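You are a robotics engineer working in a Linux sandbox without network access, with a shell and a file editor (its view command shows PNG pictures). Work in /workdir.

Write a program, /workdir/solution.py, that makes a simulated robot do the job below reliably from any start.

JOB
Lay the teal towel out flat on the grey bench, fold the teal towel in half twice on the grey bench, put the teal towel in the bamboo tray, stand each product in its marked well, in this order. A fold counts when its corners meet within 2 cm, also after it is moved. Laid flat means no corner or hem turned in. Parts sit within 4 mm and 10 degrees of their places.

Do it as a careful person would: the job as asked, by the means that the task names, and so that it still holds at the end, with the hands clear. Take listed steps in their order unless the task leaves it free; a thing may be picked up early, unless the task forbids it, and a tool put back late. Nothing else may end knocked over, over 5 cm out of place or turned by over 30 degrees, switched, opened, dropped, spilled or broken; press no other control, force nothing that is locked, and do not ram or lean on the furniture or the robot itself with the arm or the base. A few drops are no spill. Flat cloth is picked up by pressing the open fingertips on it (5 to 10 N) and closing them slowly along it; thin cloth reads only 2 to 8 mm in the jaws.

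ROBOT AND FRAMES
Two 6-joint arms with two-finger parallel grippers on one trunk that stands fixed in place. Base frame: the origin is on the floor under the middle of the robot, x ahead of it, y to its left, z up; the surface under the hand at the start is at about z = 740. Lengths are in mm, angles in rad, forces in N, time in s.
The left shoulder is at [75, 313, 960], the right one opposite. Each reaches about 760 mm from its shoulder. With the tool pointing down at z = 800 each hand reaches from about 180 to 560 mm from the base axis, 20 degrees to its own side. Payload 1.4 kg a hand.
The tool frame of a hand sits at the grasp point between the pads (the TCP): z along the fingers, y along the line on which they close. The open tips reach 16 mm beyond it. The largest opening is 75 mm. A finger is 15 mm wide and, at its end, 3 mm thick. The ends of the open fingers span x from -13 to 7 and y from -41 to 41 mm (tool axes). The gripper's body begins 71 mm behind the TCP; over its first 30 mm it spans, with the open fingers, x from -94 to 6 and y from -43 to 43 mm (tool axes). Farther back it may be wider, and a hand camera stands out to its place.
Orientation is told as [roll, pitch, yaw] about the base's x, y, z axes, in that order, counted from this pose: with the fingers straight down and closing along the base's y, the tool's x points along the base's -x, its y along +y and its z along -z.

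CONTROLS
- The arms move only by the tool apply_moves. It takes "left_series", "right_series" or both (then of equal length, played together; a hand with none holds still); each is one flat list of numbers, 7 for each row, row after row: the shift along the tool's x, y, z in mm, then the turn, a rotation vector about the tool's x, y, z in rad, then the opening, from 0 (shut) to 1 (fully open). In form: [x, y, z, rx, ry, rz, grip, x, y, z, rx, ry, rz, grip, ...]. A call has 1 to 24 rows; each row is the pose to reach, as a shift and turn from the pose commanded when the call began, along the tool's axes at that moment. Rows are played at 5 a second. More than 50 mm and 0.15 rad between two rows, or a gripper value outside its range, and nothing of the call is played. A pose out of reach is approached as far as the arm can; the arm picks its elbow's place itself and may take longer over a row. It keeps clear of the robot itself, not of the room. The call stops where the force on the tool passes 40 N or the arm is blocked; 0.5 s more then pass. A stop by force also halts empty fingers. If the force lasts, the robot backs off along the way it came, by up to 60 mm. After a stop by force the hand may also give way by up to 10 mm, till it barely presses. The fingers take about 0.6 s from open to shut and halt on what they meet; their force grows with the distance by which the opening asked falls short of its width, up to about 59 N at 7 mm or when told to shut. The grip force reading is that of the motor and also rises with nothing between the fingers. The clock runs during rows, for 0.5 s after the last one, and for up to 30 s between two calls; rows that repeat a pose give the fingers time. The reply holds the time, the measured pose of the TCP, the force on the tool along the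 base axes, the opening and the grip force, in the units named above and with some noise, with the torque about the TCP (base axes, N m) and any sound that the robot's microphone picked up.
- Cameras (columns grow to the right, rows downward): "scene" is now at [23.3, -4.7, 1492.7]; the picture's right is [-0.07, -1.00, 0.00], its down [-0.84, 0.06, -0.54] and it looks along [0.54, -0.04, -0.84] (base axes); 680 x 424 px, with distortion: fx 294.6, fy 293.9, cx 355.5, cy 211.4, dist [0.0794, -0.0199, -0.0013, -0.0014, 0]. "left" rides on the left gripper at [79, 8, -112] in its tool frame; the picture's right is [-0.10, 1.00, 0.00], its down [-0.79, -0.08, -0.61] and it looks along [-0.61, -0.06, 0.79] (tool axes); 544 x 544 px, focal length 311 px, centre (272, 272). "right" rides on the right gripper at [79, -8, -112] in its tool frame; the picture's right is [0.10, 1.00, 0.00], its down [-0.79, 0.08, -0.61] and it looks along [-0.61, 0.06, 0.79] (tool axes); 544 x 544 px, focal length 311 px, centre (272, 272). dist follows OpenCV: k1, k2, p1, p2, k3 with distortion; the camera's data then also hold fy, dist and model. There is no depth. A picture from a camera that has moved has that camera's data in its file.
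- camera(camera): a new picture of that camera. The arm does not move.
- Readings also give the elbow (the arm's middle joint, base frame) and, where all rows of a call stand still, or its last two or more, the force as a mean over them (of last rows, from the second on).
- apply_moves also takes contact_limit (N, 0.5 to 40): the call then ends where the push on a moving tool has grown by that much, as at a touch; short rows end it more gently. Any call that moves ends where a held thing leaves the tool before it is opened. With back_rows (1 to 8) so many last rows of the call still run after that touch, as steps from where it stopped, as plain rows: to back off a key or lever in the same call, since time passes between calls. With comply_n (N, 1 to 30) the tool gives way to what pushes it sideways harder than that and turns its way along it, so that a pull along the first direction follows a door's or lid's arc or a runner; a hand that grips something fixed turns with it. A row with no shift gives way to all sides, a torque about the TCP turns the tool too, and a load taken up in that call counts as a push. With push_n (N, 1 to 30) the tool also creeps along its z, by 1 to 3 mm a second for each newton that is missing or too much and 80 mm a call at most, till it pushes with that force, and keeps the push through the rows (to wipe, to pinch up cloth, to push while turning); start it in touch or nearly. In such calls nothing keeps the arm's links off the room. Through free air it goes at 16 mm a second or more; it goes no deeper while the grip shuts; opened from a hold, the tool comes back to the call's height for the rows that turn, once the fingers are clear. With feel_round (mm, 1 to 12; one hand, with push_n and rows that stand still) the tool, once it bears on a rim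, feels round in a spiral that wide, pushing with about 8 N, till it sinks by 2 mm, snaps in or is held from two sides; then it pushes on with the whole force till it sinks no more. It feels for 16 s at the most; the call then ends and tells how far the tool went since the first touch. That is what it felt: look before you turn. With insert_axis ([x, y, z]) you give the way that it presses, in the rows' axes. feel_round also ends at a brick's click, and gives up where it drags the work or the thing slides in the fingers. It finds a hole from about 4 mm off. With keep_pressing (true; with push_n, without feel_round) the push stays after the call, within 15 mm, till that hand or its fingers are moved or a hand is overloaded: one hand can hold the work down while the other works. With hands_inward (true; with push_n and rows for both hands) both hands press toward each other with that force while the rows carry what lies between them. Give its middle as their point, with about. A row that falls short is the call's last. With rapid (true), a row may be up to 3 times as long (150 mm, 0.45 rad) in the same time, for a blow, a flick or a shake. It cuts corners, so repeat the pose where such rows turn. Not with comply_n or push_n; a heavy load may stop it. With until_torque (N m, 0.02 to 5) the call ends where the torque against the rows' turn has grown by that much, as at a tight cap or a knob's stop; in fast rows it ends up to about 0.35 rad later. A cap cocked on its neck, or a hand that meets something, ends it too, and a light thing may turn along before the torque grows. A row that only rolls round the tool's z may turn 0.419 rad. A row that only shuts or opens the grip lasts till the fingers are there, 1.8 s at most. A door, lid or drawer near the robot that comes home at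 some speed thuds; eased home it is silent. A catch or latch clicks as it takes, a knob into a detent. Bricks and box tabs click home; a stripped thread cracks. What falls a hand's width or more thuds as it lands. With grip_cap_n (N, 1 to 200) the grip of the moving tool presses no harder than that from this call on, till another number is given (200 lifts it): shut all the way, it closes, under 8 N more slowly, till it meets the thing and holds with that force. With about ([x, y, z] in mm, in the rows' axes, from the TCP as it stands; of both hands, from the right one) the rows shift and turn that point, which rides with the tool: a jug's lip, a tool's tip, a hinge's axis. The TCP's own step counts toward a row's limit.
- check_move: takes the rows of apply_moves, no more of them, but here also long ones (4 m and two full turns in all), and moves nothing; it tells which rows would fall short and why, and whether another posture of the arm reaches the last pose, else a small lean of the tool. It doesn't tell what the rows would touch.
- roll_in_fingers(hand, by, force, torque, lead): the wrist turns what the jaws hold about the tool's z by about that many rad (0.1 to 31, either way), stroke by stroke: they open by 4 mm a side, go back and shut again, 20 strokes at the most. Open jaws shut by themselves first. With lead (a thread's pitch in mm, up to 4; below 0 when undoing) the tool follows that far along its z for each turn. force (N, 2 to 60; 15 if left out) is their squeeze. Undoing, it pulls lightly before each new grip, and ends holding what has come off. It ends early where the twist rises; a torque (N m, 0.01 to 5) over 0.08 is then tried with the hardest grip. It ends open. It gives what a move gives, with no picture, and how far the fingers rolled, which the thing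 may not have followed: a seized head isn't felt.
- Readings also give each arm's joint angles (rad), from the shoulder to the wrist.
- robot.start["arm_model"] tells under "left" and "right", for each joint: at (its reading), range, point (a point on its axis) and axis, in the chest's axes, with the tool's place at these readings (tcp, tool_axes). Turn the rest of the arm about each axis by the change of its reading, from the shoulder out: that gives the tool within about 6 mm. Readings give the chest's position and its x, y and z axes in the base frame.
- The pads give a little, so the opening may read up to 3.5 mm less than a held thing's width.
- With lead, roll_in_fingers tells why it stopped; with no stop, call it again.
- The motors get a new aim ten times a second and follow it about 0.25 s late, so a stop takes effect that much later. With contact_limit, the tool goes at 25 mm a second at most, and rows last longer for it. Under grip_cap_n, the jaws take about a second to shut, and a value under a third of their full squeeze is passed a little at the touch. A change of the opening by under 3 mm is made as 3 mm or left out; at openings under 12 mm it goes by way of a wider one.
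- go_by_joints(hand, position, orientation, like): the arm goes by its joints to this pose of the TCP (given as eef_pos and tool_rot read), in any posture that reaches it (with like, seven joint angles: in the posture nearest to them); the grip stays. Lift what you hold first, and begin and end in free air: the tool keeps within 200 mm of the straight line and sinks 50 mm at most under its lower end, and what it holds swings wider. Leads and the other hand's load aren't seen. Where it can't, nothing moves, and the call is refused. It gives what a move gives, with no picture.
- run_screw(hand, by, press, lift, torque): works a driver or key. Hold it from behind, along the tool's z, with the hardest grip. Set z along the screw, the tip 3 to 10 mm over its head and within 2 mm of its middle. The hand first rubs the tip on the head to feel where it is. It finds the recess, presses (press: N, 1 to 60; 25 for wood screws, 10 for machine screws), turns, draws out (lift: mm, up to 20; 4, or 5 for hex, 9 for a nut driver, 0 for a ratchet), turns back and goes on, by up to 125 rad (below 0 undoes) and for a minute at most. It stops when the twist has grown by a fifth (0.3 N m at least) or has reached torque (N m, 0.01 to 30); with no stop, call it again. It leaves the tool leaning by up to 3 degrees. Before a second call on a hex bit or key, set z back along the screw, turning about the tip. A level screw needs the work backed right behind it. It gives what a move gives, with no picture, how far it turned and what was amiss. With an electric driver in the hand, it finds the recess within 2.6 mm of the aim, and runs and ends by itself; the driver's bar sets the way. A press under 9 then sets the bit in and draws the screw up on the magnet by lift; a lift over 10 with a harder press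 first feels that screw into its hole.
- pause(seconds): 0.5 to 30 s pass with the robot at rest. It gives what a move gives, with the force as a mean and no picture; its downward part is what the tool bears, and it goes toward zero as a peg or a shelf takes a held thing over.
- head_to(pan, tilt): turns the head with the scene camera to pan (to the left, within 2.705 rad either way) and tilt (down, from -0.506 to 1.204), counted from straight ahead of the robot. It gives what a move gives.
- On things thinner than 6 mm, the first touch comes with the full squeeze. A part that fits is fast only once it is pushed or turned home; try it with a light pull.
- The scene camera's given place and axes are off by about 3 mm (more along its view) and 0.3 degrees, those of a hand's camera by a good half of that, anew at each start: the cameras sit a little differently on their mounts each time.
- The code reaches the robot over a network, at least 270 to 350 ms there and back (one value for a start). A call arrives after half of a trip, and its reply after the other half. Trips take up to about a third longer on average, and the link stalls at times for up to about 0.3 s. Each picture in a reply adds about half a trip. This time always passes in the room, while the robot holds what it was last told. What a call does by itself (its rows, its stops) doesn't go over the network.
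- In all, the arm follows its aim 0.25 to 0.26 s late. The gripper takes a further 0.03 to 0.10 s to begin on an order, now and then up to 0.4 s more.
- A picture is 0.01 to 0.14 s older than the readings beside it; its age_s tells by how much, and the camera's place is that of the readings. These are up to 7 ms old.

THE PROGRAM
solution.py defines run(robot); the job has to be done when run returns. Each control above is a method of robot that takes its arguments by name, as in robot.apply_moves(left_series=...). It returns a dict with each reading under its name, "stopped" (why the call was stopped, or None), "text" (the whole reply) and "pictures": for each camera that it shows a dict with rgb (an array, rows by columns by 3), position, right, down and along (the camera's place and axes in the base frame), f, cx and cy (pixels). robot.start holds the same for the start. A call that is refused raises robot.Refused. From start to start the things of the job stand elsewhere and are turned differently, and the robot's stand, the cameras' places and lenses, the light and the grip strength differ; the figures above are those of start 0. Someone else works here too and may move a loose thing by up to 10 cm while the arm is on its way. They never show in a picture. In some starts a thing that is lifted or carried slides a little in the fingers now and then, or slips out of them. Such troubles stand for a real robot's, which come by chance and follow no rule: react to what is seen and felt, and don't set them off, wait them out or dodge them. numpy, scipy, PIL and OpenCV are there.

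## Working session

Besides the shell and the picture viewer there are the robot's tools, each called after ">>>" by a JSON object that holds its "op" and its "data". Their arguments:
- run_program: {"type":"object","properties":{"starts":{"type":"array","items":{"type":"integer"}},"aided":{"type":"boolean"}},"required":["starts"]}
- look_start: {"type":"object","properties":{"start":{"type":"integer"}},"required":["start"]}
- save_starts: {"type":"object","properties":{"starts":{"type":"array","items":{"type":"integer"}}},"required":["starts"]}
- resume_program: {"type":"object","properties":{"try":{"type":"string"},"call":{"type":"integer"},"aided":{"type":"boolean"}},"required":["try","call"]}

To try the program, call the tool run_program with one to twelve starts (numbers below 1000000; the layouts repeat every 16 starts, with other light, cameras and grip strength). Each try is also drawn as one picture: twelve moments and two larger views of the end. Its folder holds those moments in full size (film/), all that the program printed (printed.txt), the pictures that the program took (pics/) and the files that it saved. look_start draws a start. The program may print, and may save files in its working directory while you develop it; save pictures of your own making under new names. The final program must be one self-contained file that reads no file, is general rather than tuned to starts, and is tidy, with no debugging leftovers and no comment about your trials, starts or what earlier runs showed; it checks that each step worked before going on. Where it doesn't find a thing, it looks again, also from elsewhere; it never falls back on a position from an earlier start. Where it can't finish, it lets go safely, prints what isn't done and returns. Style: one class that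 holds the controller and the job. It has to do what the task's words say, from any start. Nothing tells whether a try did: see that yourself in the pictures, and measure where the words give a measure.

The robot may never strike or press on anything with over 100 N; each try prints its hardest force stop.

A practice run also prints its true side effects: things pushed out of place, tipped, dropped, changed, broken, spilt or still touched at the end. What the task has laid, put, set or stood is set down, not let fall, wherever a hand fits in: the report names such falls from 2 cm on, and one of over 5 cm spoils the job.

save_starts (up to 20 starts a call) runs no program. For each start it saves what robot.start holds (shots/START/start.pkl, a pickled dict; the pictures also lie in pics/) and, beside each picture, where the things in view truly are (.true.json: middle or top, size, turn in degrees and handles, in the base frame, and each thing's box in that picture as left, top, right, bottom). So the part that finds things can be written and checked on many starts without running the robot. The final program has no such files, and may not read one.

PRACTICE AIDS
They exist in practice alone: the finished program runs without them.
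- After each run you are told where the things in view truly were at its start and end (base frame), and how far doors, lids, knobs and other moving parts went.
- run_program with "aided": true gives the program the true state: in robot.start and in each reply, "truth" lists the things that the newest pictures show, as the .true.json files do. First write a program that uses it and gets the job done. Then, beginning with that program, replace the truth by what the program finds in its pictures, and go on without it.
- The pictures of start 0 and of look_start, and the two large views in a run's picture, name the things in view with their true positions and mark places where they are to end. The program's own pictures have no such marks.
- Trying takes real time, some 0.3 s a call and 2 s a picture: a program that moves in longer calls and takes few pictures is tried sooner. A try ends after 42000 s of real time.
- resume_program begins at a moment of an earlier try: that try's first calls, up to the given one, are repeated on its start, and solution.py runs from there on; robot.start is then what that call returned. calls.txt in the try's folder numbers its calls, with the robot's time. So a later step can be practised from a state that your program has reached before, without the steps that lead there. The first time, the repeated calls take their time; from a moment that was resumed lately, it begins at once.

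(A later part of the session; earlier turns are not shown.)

```bash
cd /workdir; cat src/e_cloth.py; cat dev/x10.py dev/dbg.py dev/build.py
```

```text
    # -------------------------------------------------------------- handling the towel

    def find_lane(self, view):
        """The middle of the free strip of bench between the tray and the goods."""
        grid = ground(200, 565, -500, 450, BENCH + 8, 2)
        red, _, blue = np.moveaxis(sample(view["rgb"], project(view, grid)), -1, 0)
        wooden = grid[(red > 1.5 * blue + 0.1).sum(1) > 2, 0, 1]
        right = placed(self.things["tray"], [(x, y, 0) for x in (-120, 120) for y in (-120, 120)])[:, 1].max()
        left = wooden[wooden > right + 100].min(initial=450)
        margin = min(175, (left - right) / 2)
        return np.clip(-60, right + margin, left - margin)

    def pinch_pose(self, hand, point, yaws):
        """The tool's orientation, of these yaws, for a pinch at a point, and its merit; below zero it won't do."""
        options = [(min(self.room(hand, *by_tips(point + lift * UP, facing(yaw, tilt))) for lift in (-10, 70))
                    - 2, yaw, tilt) for yaw in yaws for tilt in (0, 10, -10, 20, -20, 30, -30, 40)]
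        room, yaw, tilt = max(options, key=lambda o: min(o[0], 8) - abs(o[2]) / 10 - 3 * yaws.index(o[1]))
        return facing(yaw, tilt), room

    def press(self, spots, opening, depth=14):
        """Set the fingertips down on the cloth, each hand at its (point, rotation), and press with some 8 N."""
        self.move({hand: [by_tips(p + 14 * UP, R)] for hand, (p, R) in spots.items()}, opening=opening)
        self.move({hand: [by_tips(p + at_height(p - self.tips(hand), -depth), R)] for hand, (p, R) in spots.items()},
                  step=8)

    def pinch(self, spots, opening, depth=14, sweeps=None):
        """Press the open fingers on the cloth and close them slowly along it. With a sweep (direction, roll) the
        leading finger stays where it is, and the hand rolls on so that the other one keeps down on the bench."""
        self.press(spots, opening, depth)
        pressed = {hand: self.aim(hand) for hand in spots}

        def row(hand, index, gap):
            p, R = pressed[hand]
            direction, roll = sweeps[hand] if sweeps else (np.zeros(3), 0)
            closed = (opening - max(gap, 6)) / 2
            share = min(1, (opening / max(gap, 6) - 1) / (opening / 20 - 1))
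            tips = p + TIP * R[:, 2] + closed * direction - 0.6 * (index % 2) * UP
            return *by_tips(tips, leaning(R, bearing(direction), share * roll)), gap

        for _ in range(4):
            if self.play({hand: [row(hand, i, gap) for i, gap in enumerate(
                    [*np.linspace(self.opening[hand], min(13, self.opening[hand]), 13)[1:], 0, 0])] for hand in spots}):
                break
            self.opening.update({hand: self.gap(hand) * (self.gap(hand) > 13) for hand in spots})
            self.move({hand: [row(hand, 0, self.gap(hand))[:2]] for hand in spots}, step=8)

    def holds(self, hand):
        return self.opening[hand] == 0 and self.gap(hand) > 1.2

    def set_opening(self, hands, opening):
        self.play({hand: [(*self.aim(hand), opening)] for hand in hands})

    def rise(self, hands, by=50):
        """Lift the hands, also where a first call ends because the fingers turn out to be empty."""
        tops = [{hand: (self.tips(hand) + by * UP, self.aim(hand)[1]) for hand in hands}]
        return self.carry(tops, step=25, rest=0) or self.carry(tops, step=25, rest=0)

    def drape(self, stations, **options):
        """Carry the cloth through stations. Tells whether the hands got there and still hold it."""
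        return self.carry(stations, **options) and all(self.holds(hand) for hand in stations[0])

    def let_go(self, hands=HANDS, opening=45):
        self.set_opening(hands, opening)
        self.rise(hands, 60)
        self.park(hands)

    def take_corner(self, hand, corner, grips):
        """Pinch a corner, seen as (point, inward bearing, merit), and lift it a little. Gives the grip that held."""
        point, inward, _ = corner
        for attempt, (inset, aside, twist, opening) in enumerate(grips):
            def spot():
                place = point + inset * heading(inward) - aside * SIDE[hand] * heading(inward + 90)
                return place, *self.pinch_pose(hand, place, [inward + twist * SIDE[hand]])

            place, R, room = spot()
            if room < 0:
                continue
            if self.pose(hand)[0][2] < 830:
                self.move({hand: [by_tips(place + 75 * UP, R)]}, opening=OPEN)
            else:
                self.travel({hand: by_tips(place + 75 * UP, R)}, opening=OPEN)
            near = [c for c in self.towel_corners(self.look(hand))
                    if np.linalg.norm(c[0] - point) < 25 and abs(wrapped(c[1] - inward)) < 30]
            if not near:
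                return None
            point, inward, _ = near[0]
            self.pinch({hand: spot()[:2]}, opening)
            self.rise([hand], 45)
            if self.holds(hand):
                return twist
        return None

    def spread(self, corners, shake):
        """Take the towel by two corners, let it hang and lay it down again; with shake it first hangs by one."""
        first = max(corners, key=lambda c: c[2] - abs(wrapped(c[1] - 10)) / 12)
        flip = 180 * (abs(wrapped(first[1] - 35)) > 100)
        twists = {"right": self.take_corner("right", first, [(24, 0, flip, 42), (33, 0, flip, 50), (40, 0, flip, 62)])}
        if twists["right"] is None:
            return self.let_go(["right"])
        way = [(300, -110, 845, 38, 0), (305, -169, 795, 60, 25)]
        if shake:
            spot = self.tips("right")
            way[:1] = [(spot[0], spot[1] - self.lane, 900, 30, 10), (470, 30, 1100, 45, 45), (420, -20, 960, 50, 25)]
        held = self.drape([{"right": (np.array([x, self.lane + y, z]), facing(yaw, tilt))}
                           for x, y, z, yaw, tilt in way], step=30)

        def adjacent(corner):
            """How much a corner looks like the other end of a hem that leads to the right hand."""
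            hem = self.tips("right") - corner[0]
            twist = wrapped(corner[1] - bearing(hem))
            return (corner[2] - 0.4 * min(abs(twist - 45), abs(twist + 45) + 15)
                    - max(0, abs(np.linalg.norm(hem) - 265) - 45) / 3)

        second = max(self.towel_corners(self.look("scene")), key=adjacent, default=None) if held else None
        if second:
            flip = 180 * (abs(wrapped(second[1] + 35)) > 100)
            grips = [(28, 14, 45, 42), (28, 14, 45, 46), (33, 0, 0, 54)] if not flip else [(26, 0, 180, 44)] * 2
            twists["left"] = self.take_corner("left", second, grips)
        if twists.get("left") is None:
            self.carry([{"right": (at_height(self.tips("right"), CLOTH + 10), self.aim("right")[1])}], step=20)
            return self.let_go()
        half = np.clip(np.linalg.norm(self.tips("left") - self.tips("right")) / 2 - 3, 105, 130)

        def hem(x, z, reach):
            return {hand: (np.array([x, self.lane + half * SIDE[hand], z]),
                           leaning(leaning(facing((twists[hand] % 180 * 0.9 - 52) * SIDE[hand]), -90 * SIDE[hand], 17),
                                   0, reach)) for hand in HANDS}

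        self.carry([hem(330, 880, 10), hem(450, 1025, 25), hem(530, 1045, 38)], step=30)
        self.lay_down([hem(440, 890, 20), hem(325, 778, 5), hem(275, 757, -5), hem(250, 753, -12), hem(250, 741, -12)])

    def lay_down(self, stations):
        """Lay the hanging towel down along stations, also if one hand has lost it, and let go."""
        if not self.carry(stations, step=20):
            self.carry(stations[1:], step=20)
        self.let_go()

    def redrape(self, quad):
        """Lift the towel by its far corners till it hangs, and lay it down away from the robot."""
        across = unit(quad[2] - quad[1])
        along = np.cross(UP, across)
        holding = self.take_edge({"right": (quad[1], along, across), "left": (quad[2], along, -across)}, 1)
        if holding is None:
            return self.let_go()
        half = (TOWEL - sum(inset for inset, _ in holding.values())) / 2 - 6

        def hem(x, z):
            return {hand: (np.array([x, self.lane + half * SIDE[hand], z]), facing(-90 * SIDE[hand])) for hand in HANDS}

        self.carry([hem(470, 830), hem(370, 1030), hem(275, 1050)], step=30)
        self.lay_down([hem(330, 920), hem(440, 800), hem(495, 762), hem(505, 750)])

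    def smooth(self, quad):
        """Draw the two near corners towards the robot and apart, with the shut fingers pressing on them."""
        spots, ends = {}, {}
        for hand, corner in (("right", quad[0]), ("left", quad[3])):
            R = leaning(leaning(facing(-60 * SIDE[hand]), -90 * SIDE[hand], 10), 0, -8)
            spots[hand] = corner + 28 * unit(quad.mean(0) - corner), R
            ends[hand] = by_tips((225, self.lane + 141 * SIDE[hand], CLOTH - 13), R)
        if self.travel({hand: by_tips(p + 50 * UP, R) for hand, (p, R) in spots.items()}, opening=0):
            self.press(spots, 0, 12)
            self.move({hand: [pose] for hand, pose in ends.items()}, step=10)
            self.rise(HANDS, 60)

    def lay_flat(self):
        """Get the towel to lie flat in the lane, with four free corners. Gives those."""
        smoothed = spreads = redrapes = 0
        for _ in range(20):
            view = self.overlook()
            quad, sides, area = self.towel_quad(view)
            corners = self.towel_corners(view)
            free = [any(np.linalg.norm(point - q) < 15 and abs(wrapped(inward - bearing(quad.mean(0) - q))) < 25
                        and merit > 0 for point, inward, merit in corners) for q in quad]
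            self.robot.p('FLAT', round(area, 3), sides.round(), free, quad[[0, 3], :2].round().tolist())
            in_lane = (abs(quad[[0, 3], :2] - [(220, self.lane - 157), (220, self.lane + 157)]) < 35).all()
            if area > 0.955 and all(free) and sides.min() > 290 and in_lane:
                return quad
            if area > 0.85 and smoothed < 1 + all(free):
                smoothed += 1
                self.smooth(quad)
                continue
            smoothed = 0
            if area > 0.6 and free[1] and free[2] and min(sides[3], 290) < sides[1] < 335 and redrapes <= spreads:
                self.redrape(quad)
                redrapes += 1
            elif corners:
                self.spread(corners, spreads > 0 and area < 0.7)
                spreads += 1
        raise Unfinished("the towel won't lie flat")

    def take_edge(self, grips, layers):
        """Pinch and raise corners that lie in so many layers; a grip is (corner, along, across), two directions into
        the cloth, and the fingers close along the first. Gives each hand's way across and its tilt, or None."""
        back, across_by, opening, roll, more_roll, least_tilt = PINCHES[layers]
        holding = {}

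        def sweep(hand, p, R):
            along = grips[hand][1]
            tips = p + TIP * R[:, 2] + opening / 2 * along
            return along, next((angle for angle in range(more_roll, 0, -2)
                                if self.room(hand, *by_tips(tips, leaning(R, bearing(along), angle))) > 1), 0)

        def spot(hand, height):
            corner, along, across = grips[hand]
            point = at_height(corner + back * along + across_by * across, BENCH + 4.5 * layers)
            for tilt in range(least_tilt, 41, 5):
                R = leaning(facing(bearing(across), tilt), bearing(along), roll)
                if self.room(hand, *by_tips(point, R)) > 3:
                    break
            return point + height * UP, R

        if not self.travel(self.station({hand: spot(hand, 60) for hand in grips}), opening=OPEN):
            return None
        for _ in range(3):
            empty = [hand for hand in grips if hand not in holding]
            for hand in empty:
                corner, along, across = grips[hand]
                grips[hand] = self.towel_end(self.look(hand), corner, -along, across, 4.5 * layers), along, across
                if grips[hand][0] is None:
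                    return None
            poses = {hand: self.eased(hand, *spot(hand, 0)) for hand in empty}
            self.pinch({hand: (p + TIP * R[:, 2], R) for hand, (p, R) in poses.items()}, opening,
                       14 + 4 * (layers == 4), {hand: sweep(hand, *pose) for hand, pose in poses.items()})
            self.robot.p('SWEEP', {hand: sweep(hand, *pose)[1] for hand, pose in poses.items()})
            taken = {hand: ((self.tips(hand) - grips[hand][0]) @ grips[hand][2],
                            np.degrees(np.arcsin(poses[hand][1][:, 2] @ grips[hand][2]))) for hand in empty}
            self.rise(empty, 28)
            holding.update({hand: taken[hand] for hand in empty if self.holds(hand)})
            if len(holding) == len(grips):
                return holding
            self.shift([hand for hand in empty if hand not in holding], 30 * UP, opening=OPEN)
            back, opening, roll = back + 2, min(OPEN, opening + 6), roll + 3
        return None

    def fold(self, quad, layers):
        """Fold the far edge onto the near one. Tells whether the hands held it all the way."""
        along = unit(quad[0] + quad[3] - quad[1] - quad[2])
        across = {hand: SIDE[hand] * np.cross(UP, along) for hand in HANDS}
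        holding = self.take_edge({"right": (quad[1], along, across["right"]),
                                  "left": (quad[2], along, across["left"])}, layers)
        if holding is None:
            self.let_go()
            return False
        drawn = max(0, 280 - quad[[0, 3], 0].mean())  # the rising hands draw the towel off the robot
        ends = {"right": quad[0] - drawn * along, "left": quad[3] - drawn * along}
        span = np.linalg.norm(self.tips("left") - self.tips("right"))

        def station(before, height, trail):
            tips = {hand: at_height(ends[hand] - (short + before) * along + (holding[hand][0] + inwards) * across[hand],
                                    BENCH + 7 * layers + height) for hand, (short, inwards) in FOLDS[layers].items()}
            strain = max(0, np.linalg.norm(tips["left"] - tips["right"]) - span - 4)
            return {hand: (tips[hand] + strain / 2 * across[hand],
                           leaning(facing(bearing(across[hand]), holding[hand][1]), bearing(-along), trail))
                    for hand in HANDS}

        # The way down is steep, so that the flap doesn't drag the towel along, and ends with the hem lying flat.
        held = True
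        for way in ([(200, 80, 0), (178, 152, 0), (135, 122, 0), (95, 94, 0), (60, 70, 0)], [(25, 40, 20)],
                    [(11, 22, 35), (0, 9, 40)]):
            if not self.drape([station(*place) for place in way], step=12):
                held = False
                self.carry([station(25, 40, 20), station(0, 12, 30)], step=12)
                break
            seen = {hand: self.towel_end(self.look(hand), ends[hand], along, across[hand], 4.5 * layers)
                    for hand in HANDS}
            moved = {hand: corner - ends[hand] for hand, corner in seen.items() if corner is not None}
            for hand in HANDS:
                ends[hand] = ends[hand] + moved.get(hand, sum(moved.values()))
                if hand in moved: self.robot.p('W', hand, ends[hand], None, (self.tips(hand) - ends[hand]).round(), np.round(holding[hand]))
        aside = {hand: self.aim(hand)[1][:, 1] * np.sign(self.aim(hand)[1][2, 1]) for hand in HANDS}
        self.play({hand: [(*self.aim(hand, (gap - 5) / 2 * aside[hand]), gap) for gap in (12, 20, 28, 36, 44, 44)]
                   for hand in HANDS})
        self.carry([station(-4, 27, 34), station(-18, 42, 26), station(-18, 90, 10)], step=10)
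        return held

    def slide(self, hand, start, end):
        """Press the open fingers on the folded towel and slide it over the bench; start and end are (point, yaw)."""
        self.travel(self.station({hand: (start[0] + 45 * UP, facing(start[1]))}), opening=OPEN)
        self.press({hand: (start[0], facing(start[1]))}, OPEN, 9)
        z = self.aim(hand)[0][2] - TIP
        self.carry([{hand: (at_height(start[0] + share * (end[0] - start[0]), z),
                            facing(start[1] + share * (end[1] - start[1])))} for share in (0.25, 0.5, 0.75, 1)], step=12)
        self.rise([hand], 60)

    def stroke(self, quad):
        """Hold the stack down where its creases meet and stroke its top layer out towards the loose corners."""
        out = unit(quad[0] - quad[2])
        middle = at_height(quad.mean(0), BENCH + 20)
        pin = middle - 62 * out, leaning(facing(-45), bearing(out), 20)
        R = leaning(facing(45), bearing(-out), 25)
        self.travel(self.station({"left": (pin[0] + 40 * UP, pin[1]), "right": (middle + 15 * out + 40 * UP, R)}), opening=24)
        self.press({"left": pin}, 24, 22)
        self.carry([{"right": (at_height(p, BENCH + z), R)} for p, z in
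                    ((middle + 15 * out, 30), (middle + 20 * out, 13), (quad[0], 13), (quad[0] + 25 * out, 30))], step=8)
        self.rise(HANDS, 50)

    def put_in_tray(self, quad):
        """Take the stack by the middle of its crease, which faces the tray, and draw it over the rim."""
        along, across = unit(quad[3] - quad[0]), unit(quad[1] - quad[0])
        holding = self.take_edge({"right": (quad[0], along, across)}, 4)
        if holding is None:
            self.let_go(["right"])
            return False
        tray = self.things["tray"]
        yaw = (tray[2] + 45) % 90 - 45

        def station(back, z):
            return {"right": (at_height(tray, z) + back * heading(yaw + 90) + (holding["right"][0] - 78) * heading(yaw),
                              leaning(facing(yaw), yaw + 90, 36))}

        ok = self.drape([{"right": (at_height(self.tips("right"), 790), self.aim("right")[1])},
                         station(110, 815), station(-25, 805), station(-50, 765)], step=12)
        self.let_go(["right"], 55)
        return ok
def tw(j,s,tag,n=1):
    v=j.overlook(); t=s.truth['teal towel']; c=np.array(t['own_corners']); q,L,a=j.towel_quad(v,n); s.mark(tag)
    L=L.astype(int).tolist()
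    if tag=='smooth': print(tag,t['lies_open'],round(a,2),int(j.reading['clock']),end=' | '); return q,a
    if tag in('f1','turned'):
        k=min(((0,1,3,2),(0,3,1,2)),key=lambda k:np.linalg.norm(c[k[0]]-c[k[1]]))
        x=[(c[k[1]]-c[k[0]]).astype(int).tolist(),(c[k[3]]-c[k[2]]).astype(int).tolist()]
    else:
        c=c[np.argsort(c[:,2])[::-1]]; x=(c-c[3])[[2,1,0]].astype(int).tolist()+[int(np.linalg.norm(c[:,None,:2]-c[:,:2],axis=-1).max())]
    print(tag,str(x).replace(' ',''),end=' | '); return q,a
def main(j,s):
    stage=STAGE
    if not STATE:
        s.p('cal',j.calibrate().round(2).tolist(),j.things); j.lane=j.find_lane(j.overlook()); s.p('lane',j.lane); s.mark('cal')
    if stage<1: j.lay_flat()
    if stage<2:
        q,a=tw(j,s,'smooth')
        if not j.fold(q,1): print('nofold')
    if stage<3:
        q,a=tw(j,s,'f1',2)
        if a>.6: return
        c=at_height(q.mean(0),749); a=bearing(q[2]+q[3]-q[0]-q[1])-90; j.slide('right',(c,a-10),(np.array([348,j.lane,749.]),88))
    if stage<4:
        q,a=tw(j,s,'turned',2)
        if not j.fold(q,2): print('nofold')
    q,a=tw(j,s,'f2',3)
    if a>.32: return
    j.stroke(q); q,a=tw(j,s,'stroked',3)
    c=at_height(q.mean(0),758); a=bearing(q[1]+q[2]-q[0]-q[3]); j.slide('right',(c,a+80),(np.array([365,j.lane+15,758.]),-10)); q,a=tw(j,s,'rot',3)
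    j.put_in_tray(q); tw(j,s,'tray',4)
STAGE=0
TRAY=1

import pickle, time, traceback
np.set_printoptions(suppress=True,linewidth=220,precision=1)
class Spy:
    def __init__(s,robot): s.r=robot; s.start=robot.start; s.Refused=robot.Refused; s.log=[]; s.n=0; s.truth={}; s.job=None; s.out=open('out.txt','w'); s.states={}; s.t0=time.time()
    def p(s,*a): print(*a,file=s.out,flush=True)
    def __getattr__(s,name):
        def f(**k):
            import sys
            fr=sys._getframe(1); where=[]
            while fr and len(where)<7: where.append(fr.f_code.co_name); fr=fr.f_back
            where=[w for w in where if w not in('play','move','f','run','main','<module>','<dictcomp>','<listcomp>')][:3]
            r=getattr(s.r,name)(**k); s.n+=1; j=s.job
            s.log.append((name,k,r,j and pickle.dumps((j.errors,j.mounts,j.things,j.products)),where,s.n))
            for t in r.get('truth',[]): s.truth[t['name']]=t
            if name=='camera':
                t={t['name']:t for t in r.get('truth',[])}.get('teal towel')
                s.p(s.n,'cam',k['camera'],'/'.join(where),*([np.array(t['own_corners']).astype(int).tolist(),t['top_z'],t['lies_open']] if t and SHOW_TOWEL else []))
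            if name=='apply_moves' and j:
                old=j.reading; j.reading=r
                x=[l for l in r['text'].split('\n') if l and not l.startswith(('left_','right_','clock','chest','head','left joints','right joints','stops so far'))]
                for h in HANDS:
                    if h+'_series' in k:
                        p,R=j.pose(h); q,Q=j.aim(h)
                        s.p(s.n,r['clock'],'/'.join(where),h[0],'tips',j.tips(h),'err',p-q,np.degrees(rotvec(R@Q.T)),'F',r[h+'_contact_force'],'gap',r[h+'_finger_gap'])
                if x: s.p('     >>',x)
                j.reading=old
            return r
        return f
    def mark(s,tag):
        j=s.job; s.states[tag]=(s.n,pickle.dumps({k:v for k,v in j.__dict__.items() if k!='robot'})); s.p('==== MARK',tag,s.n,j.reading.get('clock'),round(time.time()-s.t0))
    def save(s):
        pickle.dump((s.start,s.log),open('log.pkl','wb')); pickle.dump(s.states,open('states.pkl','wb'))
SHOW_TOWEL=True
def run(robot):
    spy=Spy(robot); global STATE; STATE=None
    if STATES and robot.start.get('clock',1)>0:
        def far(st):
            r=pickle.loads(st[1])['reading']
            if 'left_eef_pos' in robot.start: return sum(np.abs(np.array(r[k])-robot.start[k]).sum() for k in('left_eef_pos','right_eef_pos','clock'))
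            return np.abs(np.array(next(iter(robot.start['pictures'].values()))['position'])-pickle.loads(st[1]).get('_eye',0)).sum()
        STATE=min(STATES,key=far); spy.p('RESUME',STATE[2],far(STATE),list(robot.start)[:8])
    if STATE:
        j=Job.__new__(Job); j.__dict__.update(pickle.loads(STATE[1])); j.robot=spy; spy.n=STATE[0]
    else: j=Job(spy)
    spy.job=j
    try: main(j,spy)
    except Exception as e: print('EXC',repr(e)[:150]); spy.p(traceback.format_exc())
    spy.save()
"build.py EXPERIMENT [RUNPREFIX MARK] -> solution.py"
import sys,glob,pickle
src=''.join(open(f).read() for f in sorted(glob.glob('/workdir/src/*.py')))
if len(sys.argv)>1:
    S=[]
    for pre,mark in zip(sys.argv[2::2],sys.argv[3::2]):
        for d in sorted(glob.glob(f'/workdir/runs/{pre}*')):
            try: st=pickle.load(open(d+'/states.pkl','rb')).get(mark)
            except Exception: continue
            if st:
                calls={int(l.split()[0]):l for l in open(d+'/calls.txt') if l[0].isdigit()}; n=st[0]
                while 'camera' in calls.get(n,''): n-=1
                S.append((n,st[1],d.split('/')[-1])); print(d.split('/')[-1],n,end='; ')
    src+=f'\nSTATES={S!r}\n'+open('/workdir/dev/dbg.py').read()+open(f'/workdir/dev/{sys.argv[1]}.py').read()
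compile(src,'s','exec'); open('/workdir/solution.py','w').write(src)
```

```bash
cd /workdir; cat src/c_see.py src/d_towel.py
```

```text
    # -------------------------------------------------------------- pictures

    def look(self, camera):
        """A new picture, white-balanced on the bench, with the camera's true place."""
        picture = self.robot.camera(camera=camera)["pictures"][camera]
        view = {
            "camera": camera,
            "given": (np.array(picture["position"], float),
                      np.array([picture[axis] for axis in ("right", "down", "along")], float).T),
            "focal": np.array([picture["f"], picture.get("fy", picture["f"])]),
            "centre": np.array([picture["cx"], picture["cy"]]) - 0.5,
            "dist": picture.get("dist", [0] * 5),
            "slack": np.zeros(6),
        }
        rgb = np.asarray(picture["rgb"], "f4")
        clear = np.ones(rgb.shape[:2], "u1")
        if camera in HANDS:
            view["read"] = self.read_pose(camera)
        self.aim_camera(view)
        for hand in HANDS:
            for part in self.arm_parts(hand, hand == camera):
                if hand == camera or ((part - view["eye"]) @ view["axes"][:, 2]).min() > 20:
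                    cv2.fillConvexPoly(clear, cv2.convexHull(project(view, part).astype("i4")), 0)
        view["clear"] = clear.astype("f4")
        pixels = project(view, ground(200, 900, -500, 500, BENCH, 8))
        colours = sample(rgb, pixels)[sample(view["clear"], pixels) > 0.99]
        if len(colours) < 20:
            colours = rgb.reshape(-1, 3)
        darkest = colours.min(1)
        view["rgb"] = rgb / np.median(colours[darkest >= 0.8 * np.percentile(darkest, 95)], 0).clip(20)
        return view

    def overlook(self):
        """A picture of the whole bench with the hands out of the way."""
        self.park()
        return self.look("scene")

    def arm_parts(self, hand, own_view):
        """Points whose convex hulls cover the arm; for its own camera only the gripper."""
        p, R = self.pose(hand)
        half = self.gap(hand) / 2
        parts = [[(x, y, z) for x in (12, -96) for y in (-46, 46) for z in (-66, -130)]]
        for side in (-1, 1):
            parts.append([(x, side * (half + y), 17) for x in (6, -8) for y in (-2, 4)]
                         + [(x, side * (half + y), z) for x in (12, -82) for y in (-2, 27) for z in (-48, -72)])
        parts = [np.array(part) @ R.T + p for part in parts]
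        if not own_view:
            joints = [*arm_joints(hand, p, R)[0][1:5], R @ [-44, 0, -110] + p]
            links = [(*pair, 48) for pair in zip(joints, joints[1:])] + [(joints[3], R @ [92, 0, -115] + p, 24)]
            ball = unit(np.indices((3, 3, 3)).reshape(3, -1).T - 1.0)
            parts += [np.r_[a + radius * ball, b + radius * ball] for a, b, radius in links]
        return parts

    def aim_camera(self, view):
        """Set the view's eye and axes from its given place and the calibration, and for a hand its true pose."""
        eye, axes = view["given"]
        camera = view["camera"]
        mount = self.mounts[camera]
        if camera in HANDS:
            p, R = view["read"]
            true_p, true_R = self.true_pose(camera, p, R)
            eye, axes = true_p + true_R @ R.T @ (eye - p), true_R @ R.T @ axes
        view["eye"] = eye + axes @ mount[:3] + view["slack"][:3]
        view["axes"] = turn(view["slack"][3:]) @ axes @ turn(mount[3:])
        if camera in HANDS:
            twist = turn(view["slack"][3:])
            view["tool"] = eye + view["slack"][:3] + twist @ (true_p - eye), twist @ true_R

    # -------------------------------------------------------------- fitting edge models to pictures

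    def trace(self, view, spots, across, span, contrast=None):
        """Search span pixels to each side of these spots for an edge with the given contrast, or with any. Gives
        the edges' pixels, their strengths (0 where there is none), and where the spot is in plain view."""
        step = max(0.5, span / 20)
        offsets = np.arange(-span - 3 * step, span + 3.1 * step, step)
        pixels = spots[:, None] + offsets[:, None] * across[:, None]
        if ("light", step) not in view:
            view["light", step] = cv2.GaussianBlur(view["rgb"] ** 2, (0, 0), 1.4 * step)
        light = sample(view["light", step], pixels)
        clear = sample(view["clear"], pixels) > 0.99
        rise = (light[:, 4:] - light[:, :-4]) * (clear[:, 4:] & clear[:, :-4])[..., None]
        if contrast is None:
            weight = 0.7 / (light[:, 5:-1] + light[:, 1:-5] + 0.03)
            steps = [np.linalg.norm(weight * part, axis=2) for part in (rise[:, :-2], rise[:, 1:-1], rise[:, 2:])]
        else:
            steps = [(contrast[:, None] * part).sum(2) for part in (rise[:, :-2], rise[:, 1:-1], rise[:, 2:])]
        before, peak, after = steps
        offsets, rows = offsets[3:-3], np.arange(len(spots))
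        strong = (peak >= before) & (peak > after) & (peak > 0.05) & (before > 0) & (after > 0)
        best = (strong * np.minimum(peak, 0.6 if contrast is None else 0.3) * (1 - 0.5 * (offsets / span) ** 2)).argmax(1)
        before, peak, after = before[rows, best], peak[rows, best], after[rows, best]
        shift = offsets[best] + step / 2 * (before - after) / np.minimum(before - 2 * peak + after, -1e-6)
        visible = clear[:, len(offsets) // 2 + 3]
        return spots + shift[:, None] * across, peak * (strong[rows, best] & visible), visible

    def match_edges(self, view, name, span):
        """Search for a thing's expected edges; gives points, pixels and directions, and how many are in view."""
        candidates, normals, contrast, coarse = EDGES[name]
        if view["camera"] == "scene":
            span = min(span, 4)
        pose = self.things[name]
        candidates, normals = placed(pose, candidates), placed((0, 0, pose[2]), normals)
        spots = project(view, candidates)
        along = project(view, candidates[:, 0] + 0.1 * np.cross(UP, normals)) - spots[:, 0]
        across = unit(along[:, ::-1] * [1, -1])
        across *= np.sign(((project(view, candidates[:, 0] + 0.1 * normals) - spots[:, 0]) * across).sum(1))[:, None]
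        outermost = np.arange(len(spots)), (spots * across[:, None]).sum(2).argmax(1)
        pixels, strength, visible = self.trace(view, spots[outermost], across, span, contrast)
        visible &= coarse | (span <= 8)
        if name == "bench" and view["camera"] == "scene":
            visible &= normals[:, 0] > -0.5  # the robot's own deck hides the near edge
        found = visible & (strength > 0)
        return candidates[outermost][found], pixels[found], across[found], visible.sum()

    def fit(self, views, names, spans, calibrate=(), still=False, slack=1.0):
        """Fit the named things' edges to the views, by moving the things (unless they are still), each view's
        camera within its slack, and the cameras to calibrate. Gives each view's share of edges that match."""
        hands = [hand for hand in HANDS if hand in calibrate]
        blocks = {name: (self.things[name], np.array([30, 30, 10]) * (1e-5 if still else 1)) for name in names}
        for i, view in enumerate(views):
            blocks[i] = view["slack"], slack * np.repeat([1, 0.003], 3)
        for camera in calibrate:
            blocks["mount", camera] = self.mounts[camera], np.repeat([1.2, 0.002] if camera in HANDS else [2, 0.003], 3)
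        for hand in hands:
            blocks["joints", hand] = self.errors[hand], [0.02, 0.05, 0.06, 0.07, 0.04, 0.04] + [0.015] * 4
        ends = np.cumsum([len(values) for values, _ in blocks.values()])
        columns = {key: slice(end - len(blocks[key][0]), end) for key, end in zip(blocks, ends)}
        prior = np.diag(1 / np.concatenate([sigma for _, sigma in blocks.values()]) ** 2)
        for hand in hands:  # the joints' errors mostly cancel out at the fingertips
            p = np.array([400, 300 * SIDE[hand], 780])
            pivots, axes, shares, _ = arm_joints(hand, p, facing())
            shift = np.cross(axes, p - pivots).T @ shares / 5
            prior[columns["joints", hand], columns["joints", hand]] += shift.T @ shift
        counts = np.zeros((len(views), len(names), 2))
        for span in spans:
            matches = {(i, name): self.match_edges(view, name, span) for i, view in enumerate(views) for name in names}
            for _ in range(3):
                system = prior.copy()
                slope = prior @ np.concatenate([values * (key not in names) for key, (values, _) in blocks.items()])
                steps = {name: self.things[name].copy() for name in names}
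                for (i, name), (points, pixels, across, visible) in matches.items():
                    error, rows = self.edge_errors(views[i], i, name, points, pixels, across, calibrate)
                    jacobian = np.zeros((len(error), len(prior)))
                    for key, part in rows.items():
                        jacobian[:, columns[key]] = part
                    weight = (1 + (error / (0.3 * span)) ** 2) ** -2 / (0.6 * span) ** 2
                    system += jacobian.T @ (jacobian * weight[:, None])
                    slope += jacobian.T @ (weight * error)
                    counts[i, names.index(name)] = (abs(error) < 1).sum(), visible
                change = np.linalg.solve(system, -slope)
                for key, (values, _) in blocks.items():
                    values += change[columns[key]]
                for view in views:
                    self.aim_camera(view)
                for (i, name), (points, *rest) in matches.items():
                    own = placed((0, 0, -steps[name][2]), points - at_height(steps[name], 0))
                    matches[i, name] = placed(self.things[name], own), *rest
        return counts[..., 0].sum(1) / np.maximum(counts[..., 1].sum(1), 40)

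    def lock_on(self, view, names):
        """A first guess at an arm's errors: of several tries, the one whose edges fit its picture best."""
        hand, best = view["camera"], (-1, None)
        for pitch in np.radians([0, -3, 3]):
            for side in np.radians([0, -2.5, 2.5]):
                self.errors[hand][:] = np.r_[-0.45 * side, 0.7 * pitch, -0.9 * pitch, 1.2 * pitch, side, np.zeros(5)]
                self.mounts[hand][:] = view["slack"][:] = 0
                self.aim_camera(view)
                share = self.fit([view], names, (24, 14, 8, 5, 3), [hand], still=True)[0]
                if share > best[0]:
                    best = share, self.errors[hand].copy()
        self.errors[hand][:] = best[1]
        self.mounts[hand][:] = view["slack"][:] = 0
        self.aim_camera(view)
        return best[0]

    def edge_errors(self, view, index, name, points, pixels, across, calibrate):
        """How far the points lie from their edges, in pixels, and how that changes with each block of unknowns."""
        error, *nudged = (((project(view, points + d) - pixels) * across).sum(1)
                          for d in np.vstack([np.zeros(3), 0.01 * np.eye(3)]))
        push = (np.array(nudged) - error).T / 0.01
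        twist = np.cross(points - view["eye"], push)
        spin = np.radians(np.cross(points - at_height(self.things[name], 0), push)[:, 2])
        rows = {name: np.c_[push[:, :2], spin], index: -np.c_[push, twist]}
        camera = view["camera"]
        if camera in calibrate:
            rows["mount", camera] = -np.c_[push @ view["axes"], twist @ view["axes"]]
            if camera in HANDS:
                pivots, axes, shares, _ = arm_joints(camera, *view["read"])
                rows["joints", camera] = -(np.cross(points[:, None] - pivots, push[:, None]) * axes).sum(2) @ shares
        return error, rows

    # -------------------------------------------------------------- finding the furniture

    def find_bench(self, view):
        """The bench's pose, from its far edge and its two side edges."""
        grid = ground(450, 1400, -1000, 1000, BENCH, 4)
        grey = sample(view["rgb"], project(view, grid)).min(2) > 0.5
        grey = cv2.morphologyEx(grey.astype("u1"), cv2.MORPH_OPEN, np.ones((9, 9)))
        outline = max(cv2.findContours(grey, cv2.RETR_EXTERNAL, cv2.CHAIN_APPROX_NONE)[0], key=cv2.contourArea)[:, 0]
        outline = grid[outline[:, 1], outline[:, 0]]
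        best = (0, None)
        for yaw in np.arange(-20, 20.5, 0.5):
            x, y, _ = placed((0, 0, -yaw), outline).T
            xs, ys = np.arange(400, 800, 4), np.arange(-300, 300, 4)
            far = (abs(x - 425 - xs[:, None]) < 8).sum(1)
            sides = (abs(abs(y - ys[:, None]) - 595) < 8).sum(1)
            if far.max() + sides.max() > best[0]:
                centre = placed((0, 0, yaw), [xs[far.argmax()], ys[sides.argmax()], 0])
                best = far.max() + sides.max(), np.array([centre[0], centre[1], yaw])
        return best[1]

    def find_wooden(self, view, name):
        """The pose of the tray or the caddy that fits a level view of the bench best, near the last one if any."""
        scale = 0.4

        def detail(rgb):
            log = np.log(rgb.astype("f4") + 0.06)
            layers = np.dstack([log.mean(2), 1.5 * (log[..., 0] - log[..., 1]), 1.5 * (log[..., 2] - log[..., 1])])
            wide = 12 if name == "caddy" else 30
            return cv2.GaussianBlur(layers, (0, 0), 2 * scale) - cv2.GaussianBlur(layers, (0, 0), wide * scale)

        size = 270 if name == "caddy" else 370
        window = (100, 1000, -750, 650)
        if name in self.things:
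            window = self.things[name][[0, 0, 1, 1]] + np.array([-1, 1, -1, 1]) * (size / 2 + 115)
        grid = ground(*window, CADDY_TOP, 1 / scale)
        level = detail(sample(view["rgb"], project(view, grid), 0.8))
        patch = ground(-size / 2, size / 2, -size / 2, size / 2, 0, 1 / scale)
        best = (-1, None)
        for yaw in range(0, 360 if name == "caddy" else 90, 5):
            x, y, _ = np.moveaxis(placed((0, 0, -yaw), patch), -1, 0)
            model = np.full(patch.shape, 0.9)
            model[(abs(x) < 100) & (abs(y) < 65) if name == "caddy" else np.maximum(abs(x), abs(y)) < 120] = WOOD
            for well_x, well_y, radius, colour in WELLS.values() if name == "caddy" else ():
                model[np.hypot(x - well_x, y - well_y) < radius] = WOOD / 2
                model[(abs(x - well_x) < 25.5) & (abs(y - label_row(well_y)) < 6)] = colour
            _, score, _, (column, row) = cv2.minMaxLoc(cv2.matchTemplate(level, detail(model), cv2.TM_CCORR_NORMED))
            if score > best[0]:
                best = score, np.array([*(grid[row, column, :2] + size / 2), yaw], float)
        return best[1]

    # -------------------------------------------------------------- calibrating

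    def viewpoint(self, hand, target, distance, yaw=0, tilt=20, roll=0):
        """A pose from which the hand's camera sees the target clear of the fingers; yaw counts from the arm."""
        R = facing(bearing(target - arm_base(hand)) + yaw, tilt, roll)
        return target - R @ (distance * np.array([-0.22, 0, 0.975]) + [79, 8 * SIDE[hand], -112]), R

    def survey(self, names=("tray", "caddy")):
        """Find the tray or the caddy in the scene camera's picture, if need be with the head turned aside."""
        def fits(name):
            return name in self.things and self.fit([view], [name], (4, 4, 2))[0] > 0.45

        pan, tilt = self.head
        known = {name: pose.copy() for name, pose in self.things.items()}
        for aside in (0, 0.3, -0.3):
            if aside:
                self.reading = self.robot.head_to(pan=pan + aside, tilt=tilt)
            view = self.overlook()
            if "bench" not in self.things:
                known["bench"] = self.things["bench"] = self.find_bench(view)
            for name in names:
                if not fits(name):
                    self.things[name] = self.find_wooden(view, name)
            missing = [name for name in names if not fits(name)]
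            if not missing:
                break
            self.things = {name: pose.copy() for name, pose in known.items()}
        if aside:
            self.reading = self.robot.head_to(pan=pan, tilt=tilt)
        if missing:
            raise Unfinished(f"the {missing[0]} isn't to be seen")
        return view

    def calibrate(self):
        """Measure both arms' errors and the cameras' mounts from a few pictures of the furniture."""
        views = [self.survey()]
        self.fit(views, FURNITURE, (4, 4, 2))
        targets = {"left": at_height(self.things["caddy"], 760), "right": at_height(self.things["tray"], 760)}
        angles = {"left": [(340, 0, 35, 0), (280, -60, 20, 30), (280, 60, 20, -30)],
                  "right": [(330, 0, 10, 0), (300, 80, 10, -20), (320, -40, 20, 20)]}
        for i in range(3):
            self.travel({hand: self.viewpoint(hand, targets[hand], *angles[hand][i]) for hand in HANDS})
            for hand in HANDS:
                views.append(self.look(hand))
                if i == 0:
                    self.lock_on(views[-1], FURNITURE)
        return self.fit(views, FURNITURE, (14, 8, 5, 3, 2, 2), HANDS + ("scene",))

    # -------------------------------------------------------------- seeing the towel

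    def towel_outline(self, view, z=CLOTH - 1, folded=False):
        """The towel's outline at height z, anticlockwise in steps of 1 mm, and which of it is in plain view."""
        light = cv2.GaussianBlur(view["rgb"], (0, 0), 0.7) ** 2
        grid = ground(160, 900, -680, 520, z, 1.0)
        pixels = project(view, grid)
        red, green, blue = np.moveaxis(sample(light, pixels), -1, 0)
        clear = sample(view["clear"], pixels) > 0.99
        teal, sheen = ((green > ratio * red + 0.01) & (blue > 0.53 * green) & (blue < 1.4 * green) & clear
                       for ratio in (1.75, 1.2 if folded else 1.75))
        teal = cv2.morphologyEx(teal.astype("u1"), cv2.MORPH_OPEN, np.ones((3, 3)))
        teal = cv2.morphologyEx(teal, cv2.MORPH_CLOSE, np.ones((41, 41))) & sheen  # cloth seen aslant looks pale
        outlines = cv2.findContours(teal, cv2.RETR_EXTERNAL, cv2.CHAIN_APPROX_NONE)[0]
        if not outlines or max(map(cv2.contourArea, outlines)) < 400:
            return None, None
        cells = max(outlines, key=cv2.contourArea)[::-1, 0]
        plain = cv2.erode(clear.astype("u1"), np.ones((7, 7)))[cells[:, 1], cells[:, 0]]
        points = gaussian_filter1d(grid[cells[:, 1], cells[:, 0]], 1.5, axis=0, mode="wrap")
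        run = np.r_[0, np.linalg.norm(np.diff(points, axis=0), axis=1).cumsum()]
        steps = np.arange(0, run[-1])
        return np.array([np.interp(steps, run, column) for column in points.T]).T, np.interp(steps, run, plain) > 0.5

    def towel_corners(self, view, z=CLOTH - 1, folded=False):
        """The outline's corners as (point, inward bearing, merit), the most like a free corner of the towel first."""
        outline, plain = self.towel_outline(view, z, folded)
        if outline is None:
            return []
        ahead, behind = (unit(np.roll(outline, n, 0) - outline) for n in (-18, 18))
        bend = np.degrees(np.arctan2(np.cross(ahead, behind)[:, 2], (ahead * behind).sum(1))) % 360
        corners = []
        for i in np.flatnonzero((bend == minimum_filter1d(bend, 25, mode="wrap")) & (bend < 140)):
            sides, lengths = [], []
            for way in (1, -1):
                index = (i + way * np.arange(5, 70)) % len(outline)
                seen = outline[index[:np.r_[plain[index], False].argmin()]]
                if len(seen) >= 10:
                    middle = seen[:20].mean(0)
                    along = np.linalg.svd(seen[:20] - middle)[2][0]
                    along *= np.sign(along @ (middle - outline[i]))
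                    sides.append((middle, along))
                    lengths.append(np.r_[abs(np.cross(along, seen - middle)[:, 2]) < 3, False].argmin())
            if len(sides) == 2:
                (a, u), (b, v) = sides
                angle = (bearing(v) - bearing(u)) % 360
                point = a + u * np.cross(b - a, v)[2] / np.cross(u, v)[2] if 30 < angle < 150 else outline[i]
                blunt = np.linalg.norm(outline - point, axis=1).min()
                merit = min(lengths) / 2 - 0.7 * max(0, abs(angle - 90) - 8) - 5 * max(0, blunt - 3)
                corners.append((point if blunt < 8 else outline[i], bearing(u) + angle / 2, merit))
        return sorted(corners, key=lambda corner: -corner[2])

    def towel_quad(self, view, layers=1):
        """The outline's four outermost points (near right, far right, far left, near left), the lengths of the
        sides that start at them, and the outline's share of the open towel's area."""
        outline, _ = self.towel_outline(view, BENCH + 4 * min(layers, 3))
        if outline is None:
            raise Unfinished("the towel isn't to be seen")
        angle = (cv2.minAreaRect(outline[:, :2].astype("f4"))[2] + 45) % 90 - 45
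        quad = np.array([outline[(outline @ heading(angle + a)).argmax()] for a in (-135, -45, 45, 135)])
        sides = np.linalg.norm(quad - np.roll(quad, -1, 0), axis=1)
        return quad, sides, cv2.contourArea(outline[:, :2].astype("f4")) / TOWEL ** 2

    def towel_end(self, view, near, outward, across, height):
        """Where the towel's side, seen from beside it, ends in the outward direction; None if not near the point.
        The end is measured in a plane that faces the camera, so that its height matters little."""
        outline, plain = self.towel_outline(view, BENCH + 2, True)
        if outline is None:
            return None
        axes, origin = np.array([outward, across, UP]), at_height(near, BENCH)
        points, eye = (outline - origin) @ axes.T, axes @ (view["eye"] - origin)
        end = 0
        for window in (70, 32):
            side = points[abs(points[:, 0] - end + window) < window / 2, 1].min(initial=99)
            sight = np.array([0, side - eye[1], height - eye[2]])
            profile = eye + (points - eye) * ((sight @ sight) / ((points - eye) @ sight))[:, None]
            reach = np.where(np.hypot(profile[:, 1] - side, profile[:, 2] - height) < 16, profile[:, 0], -999)
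            end = reach.max()
        return near + end * outward + side * across if np.hypot(end, side) < 60 and plain[reach.argmax()] else None
```

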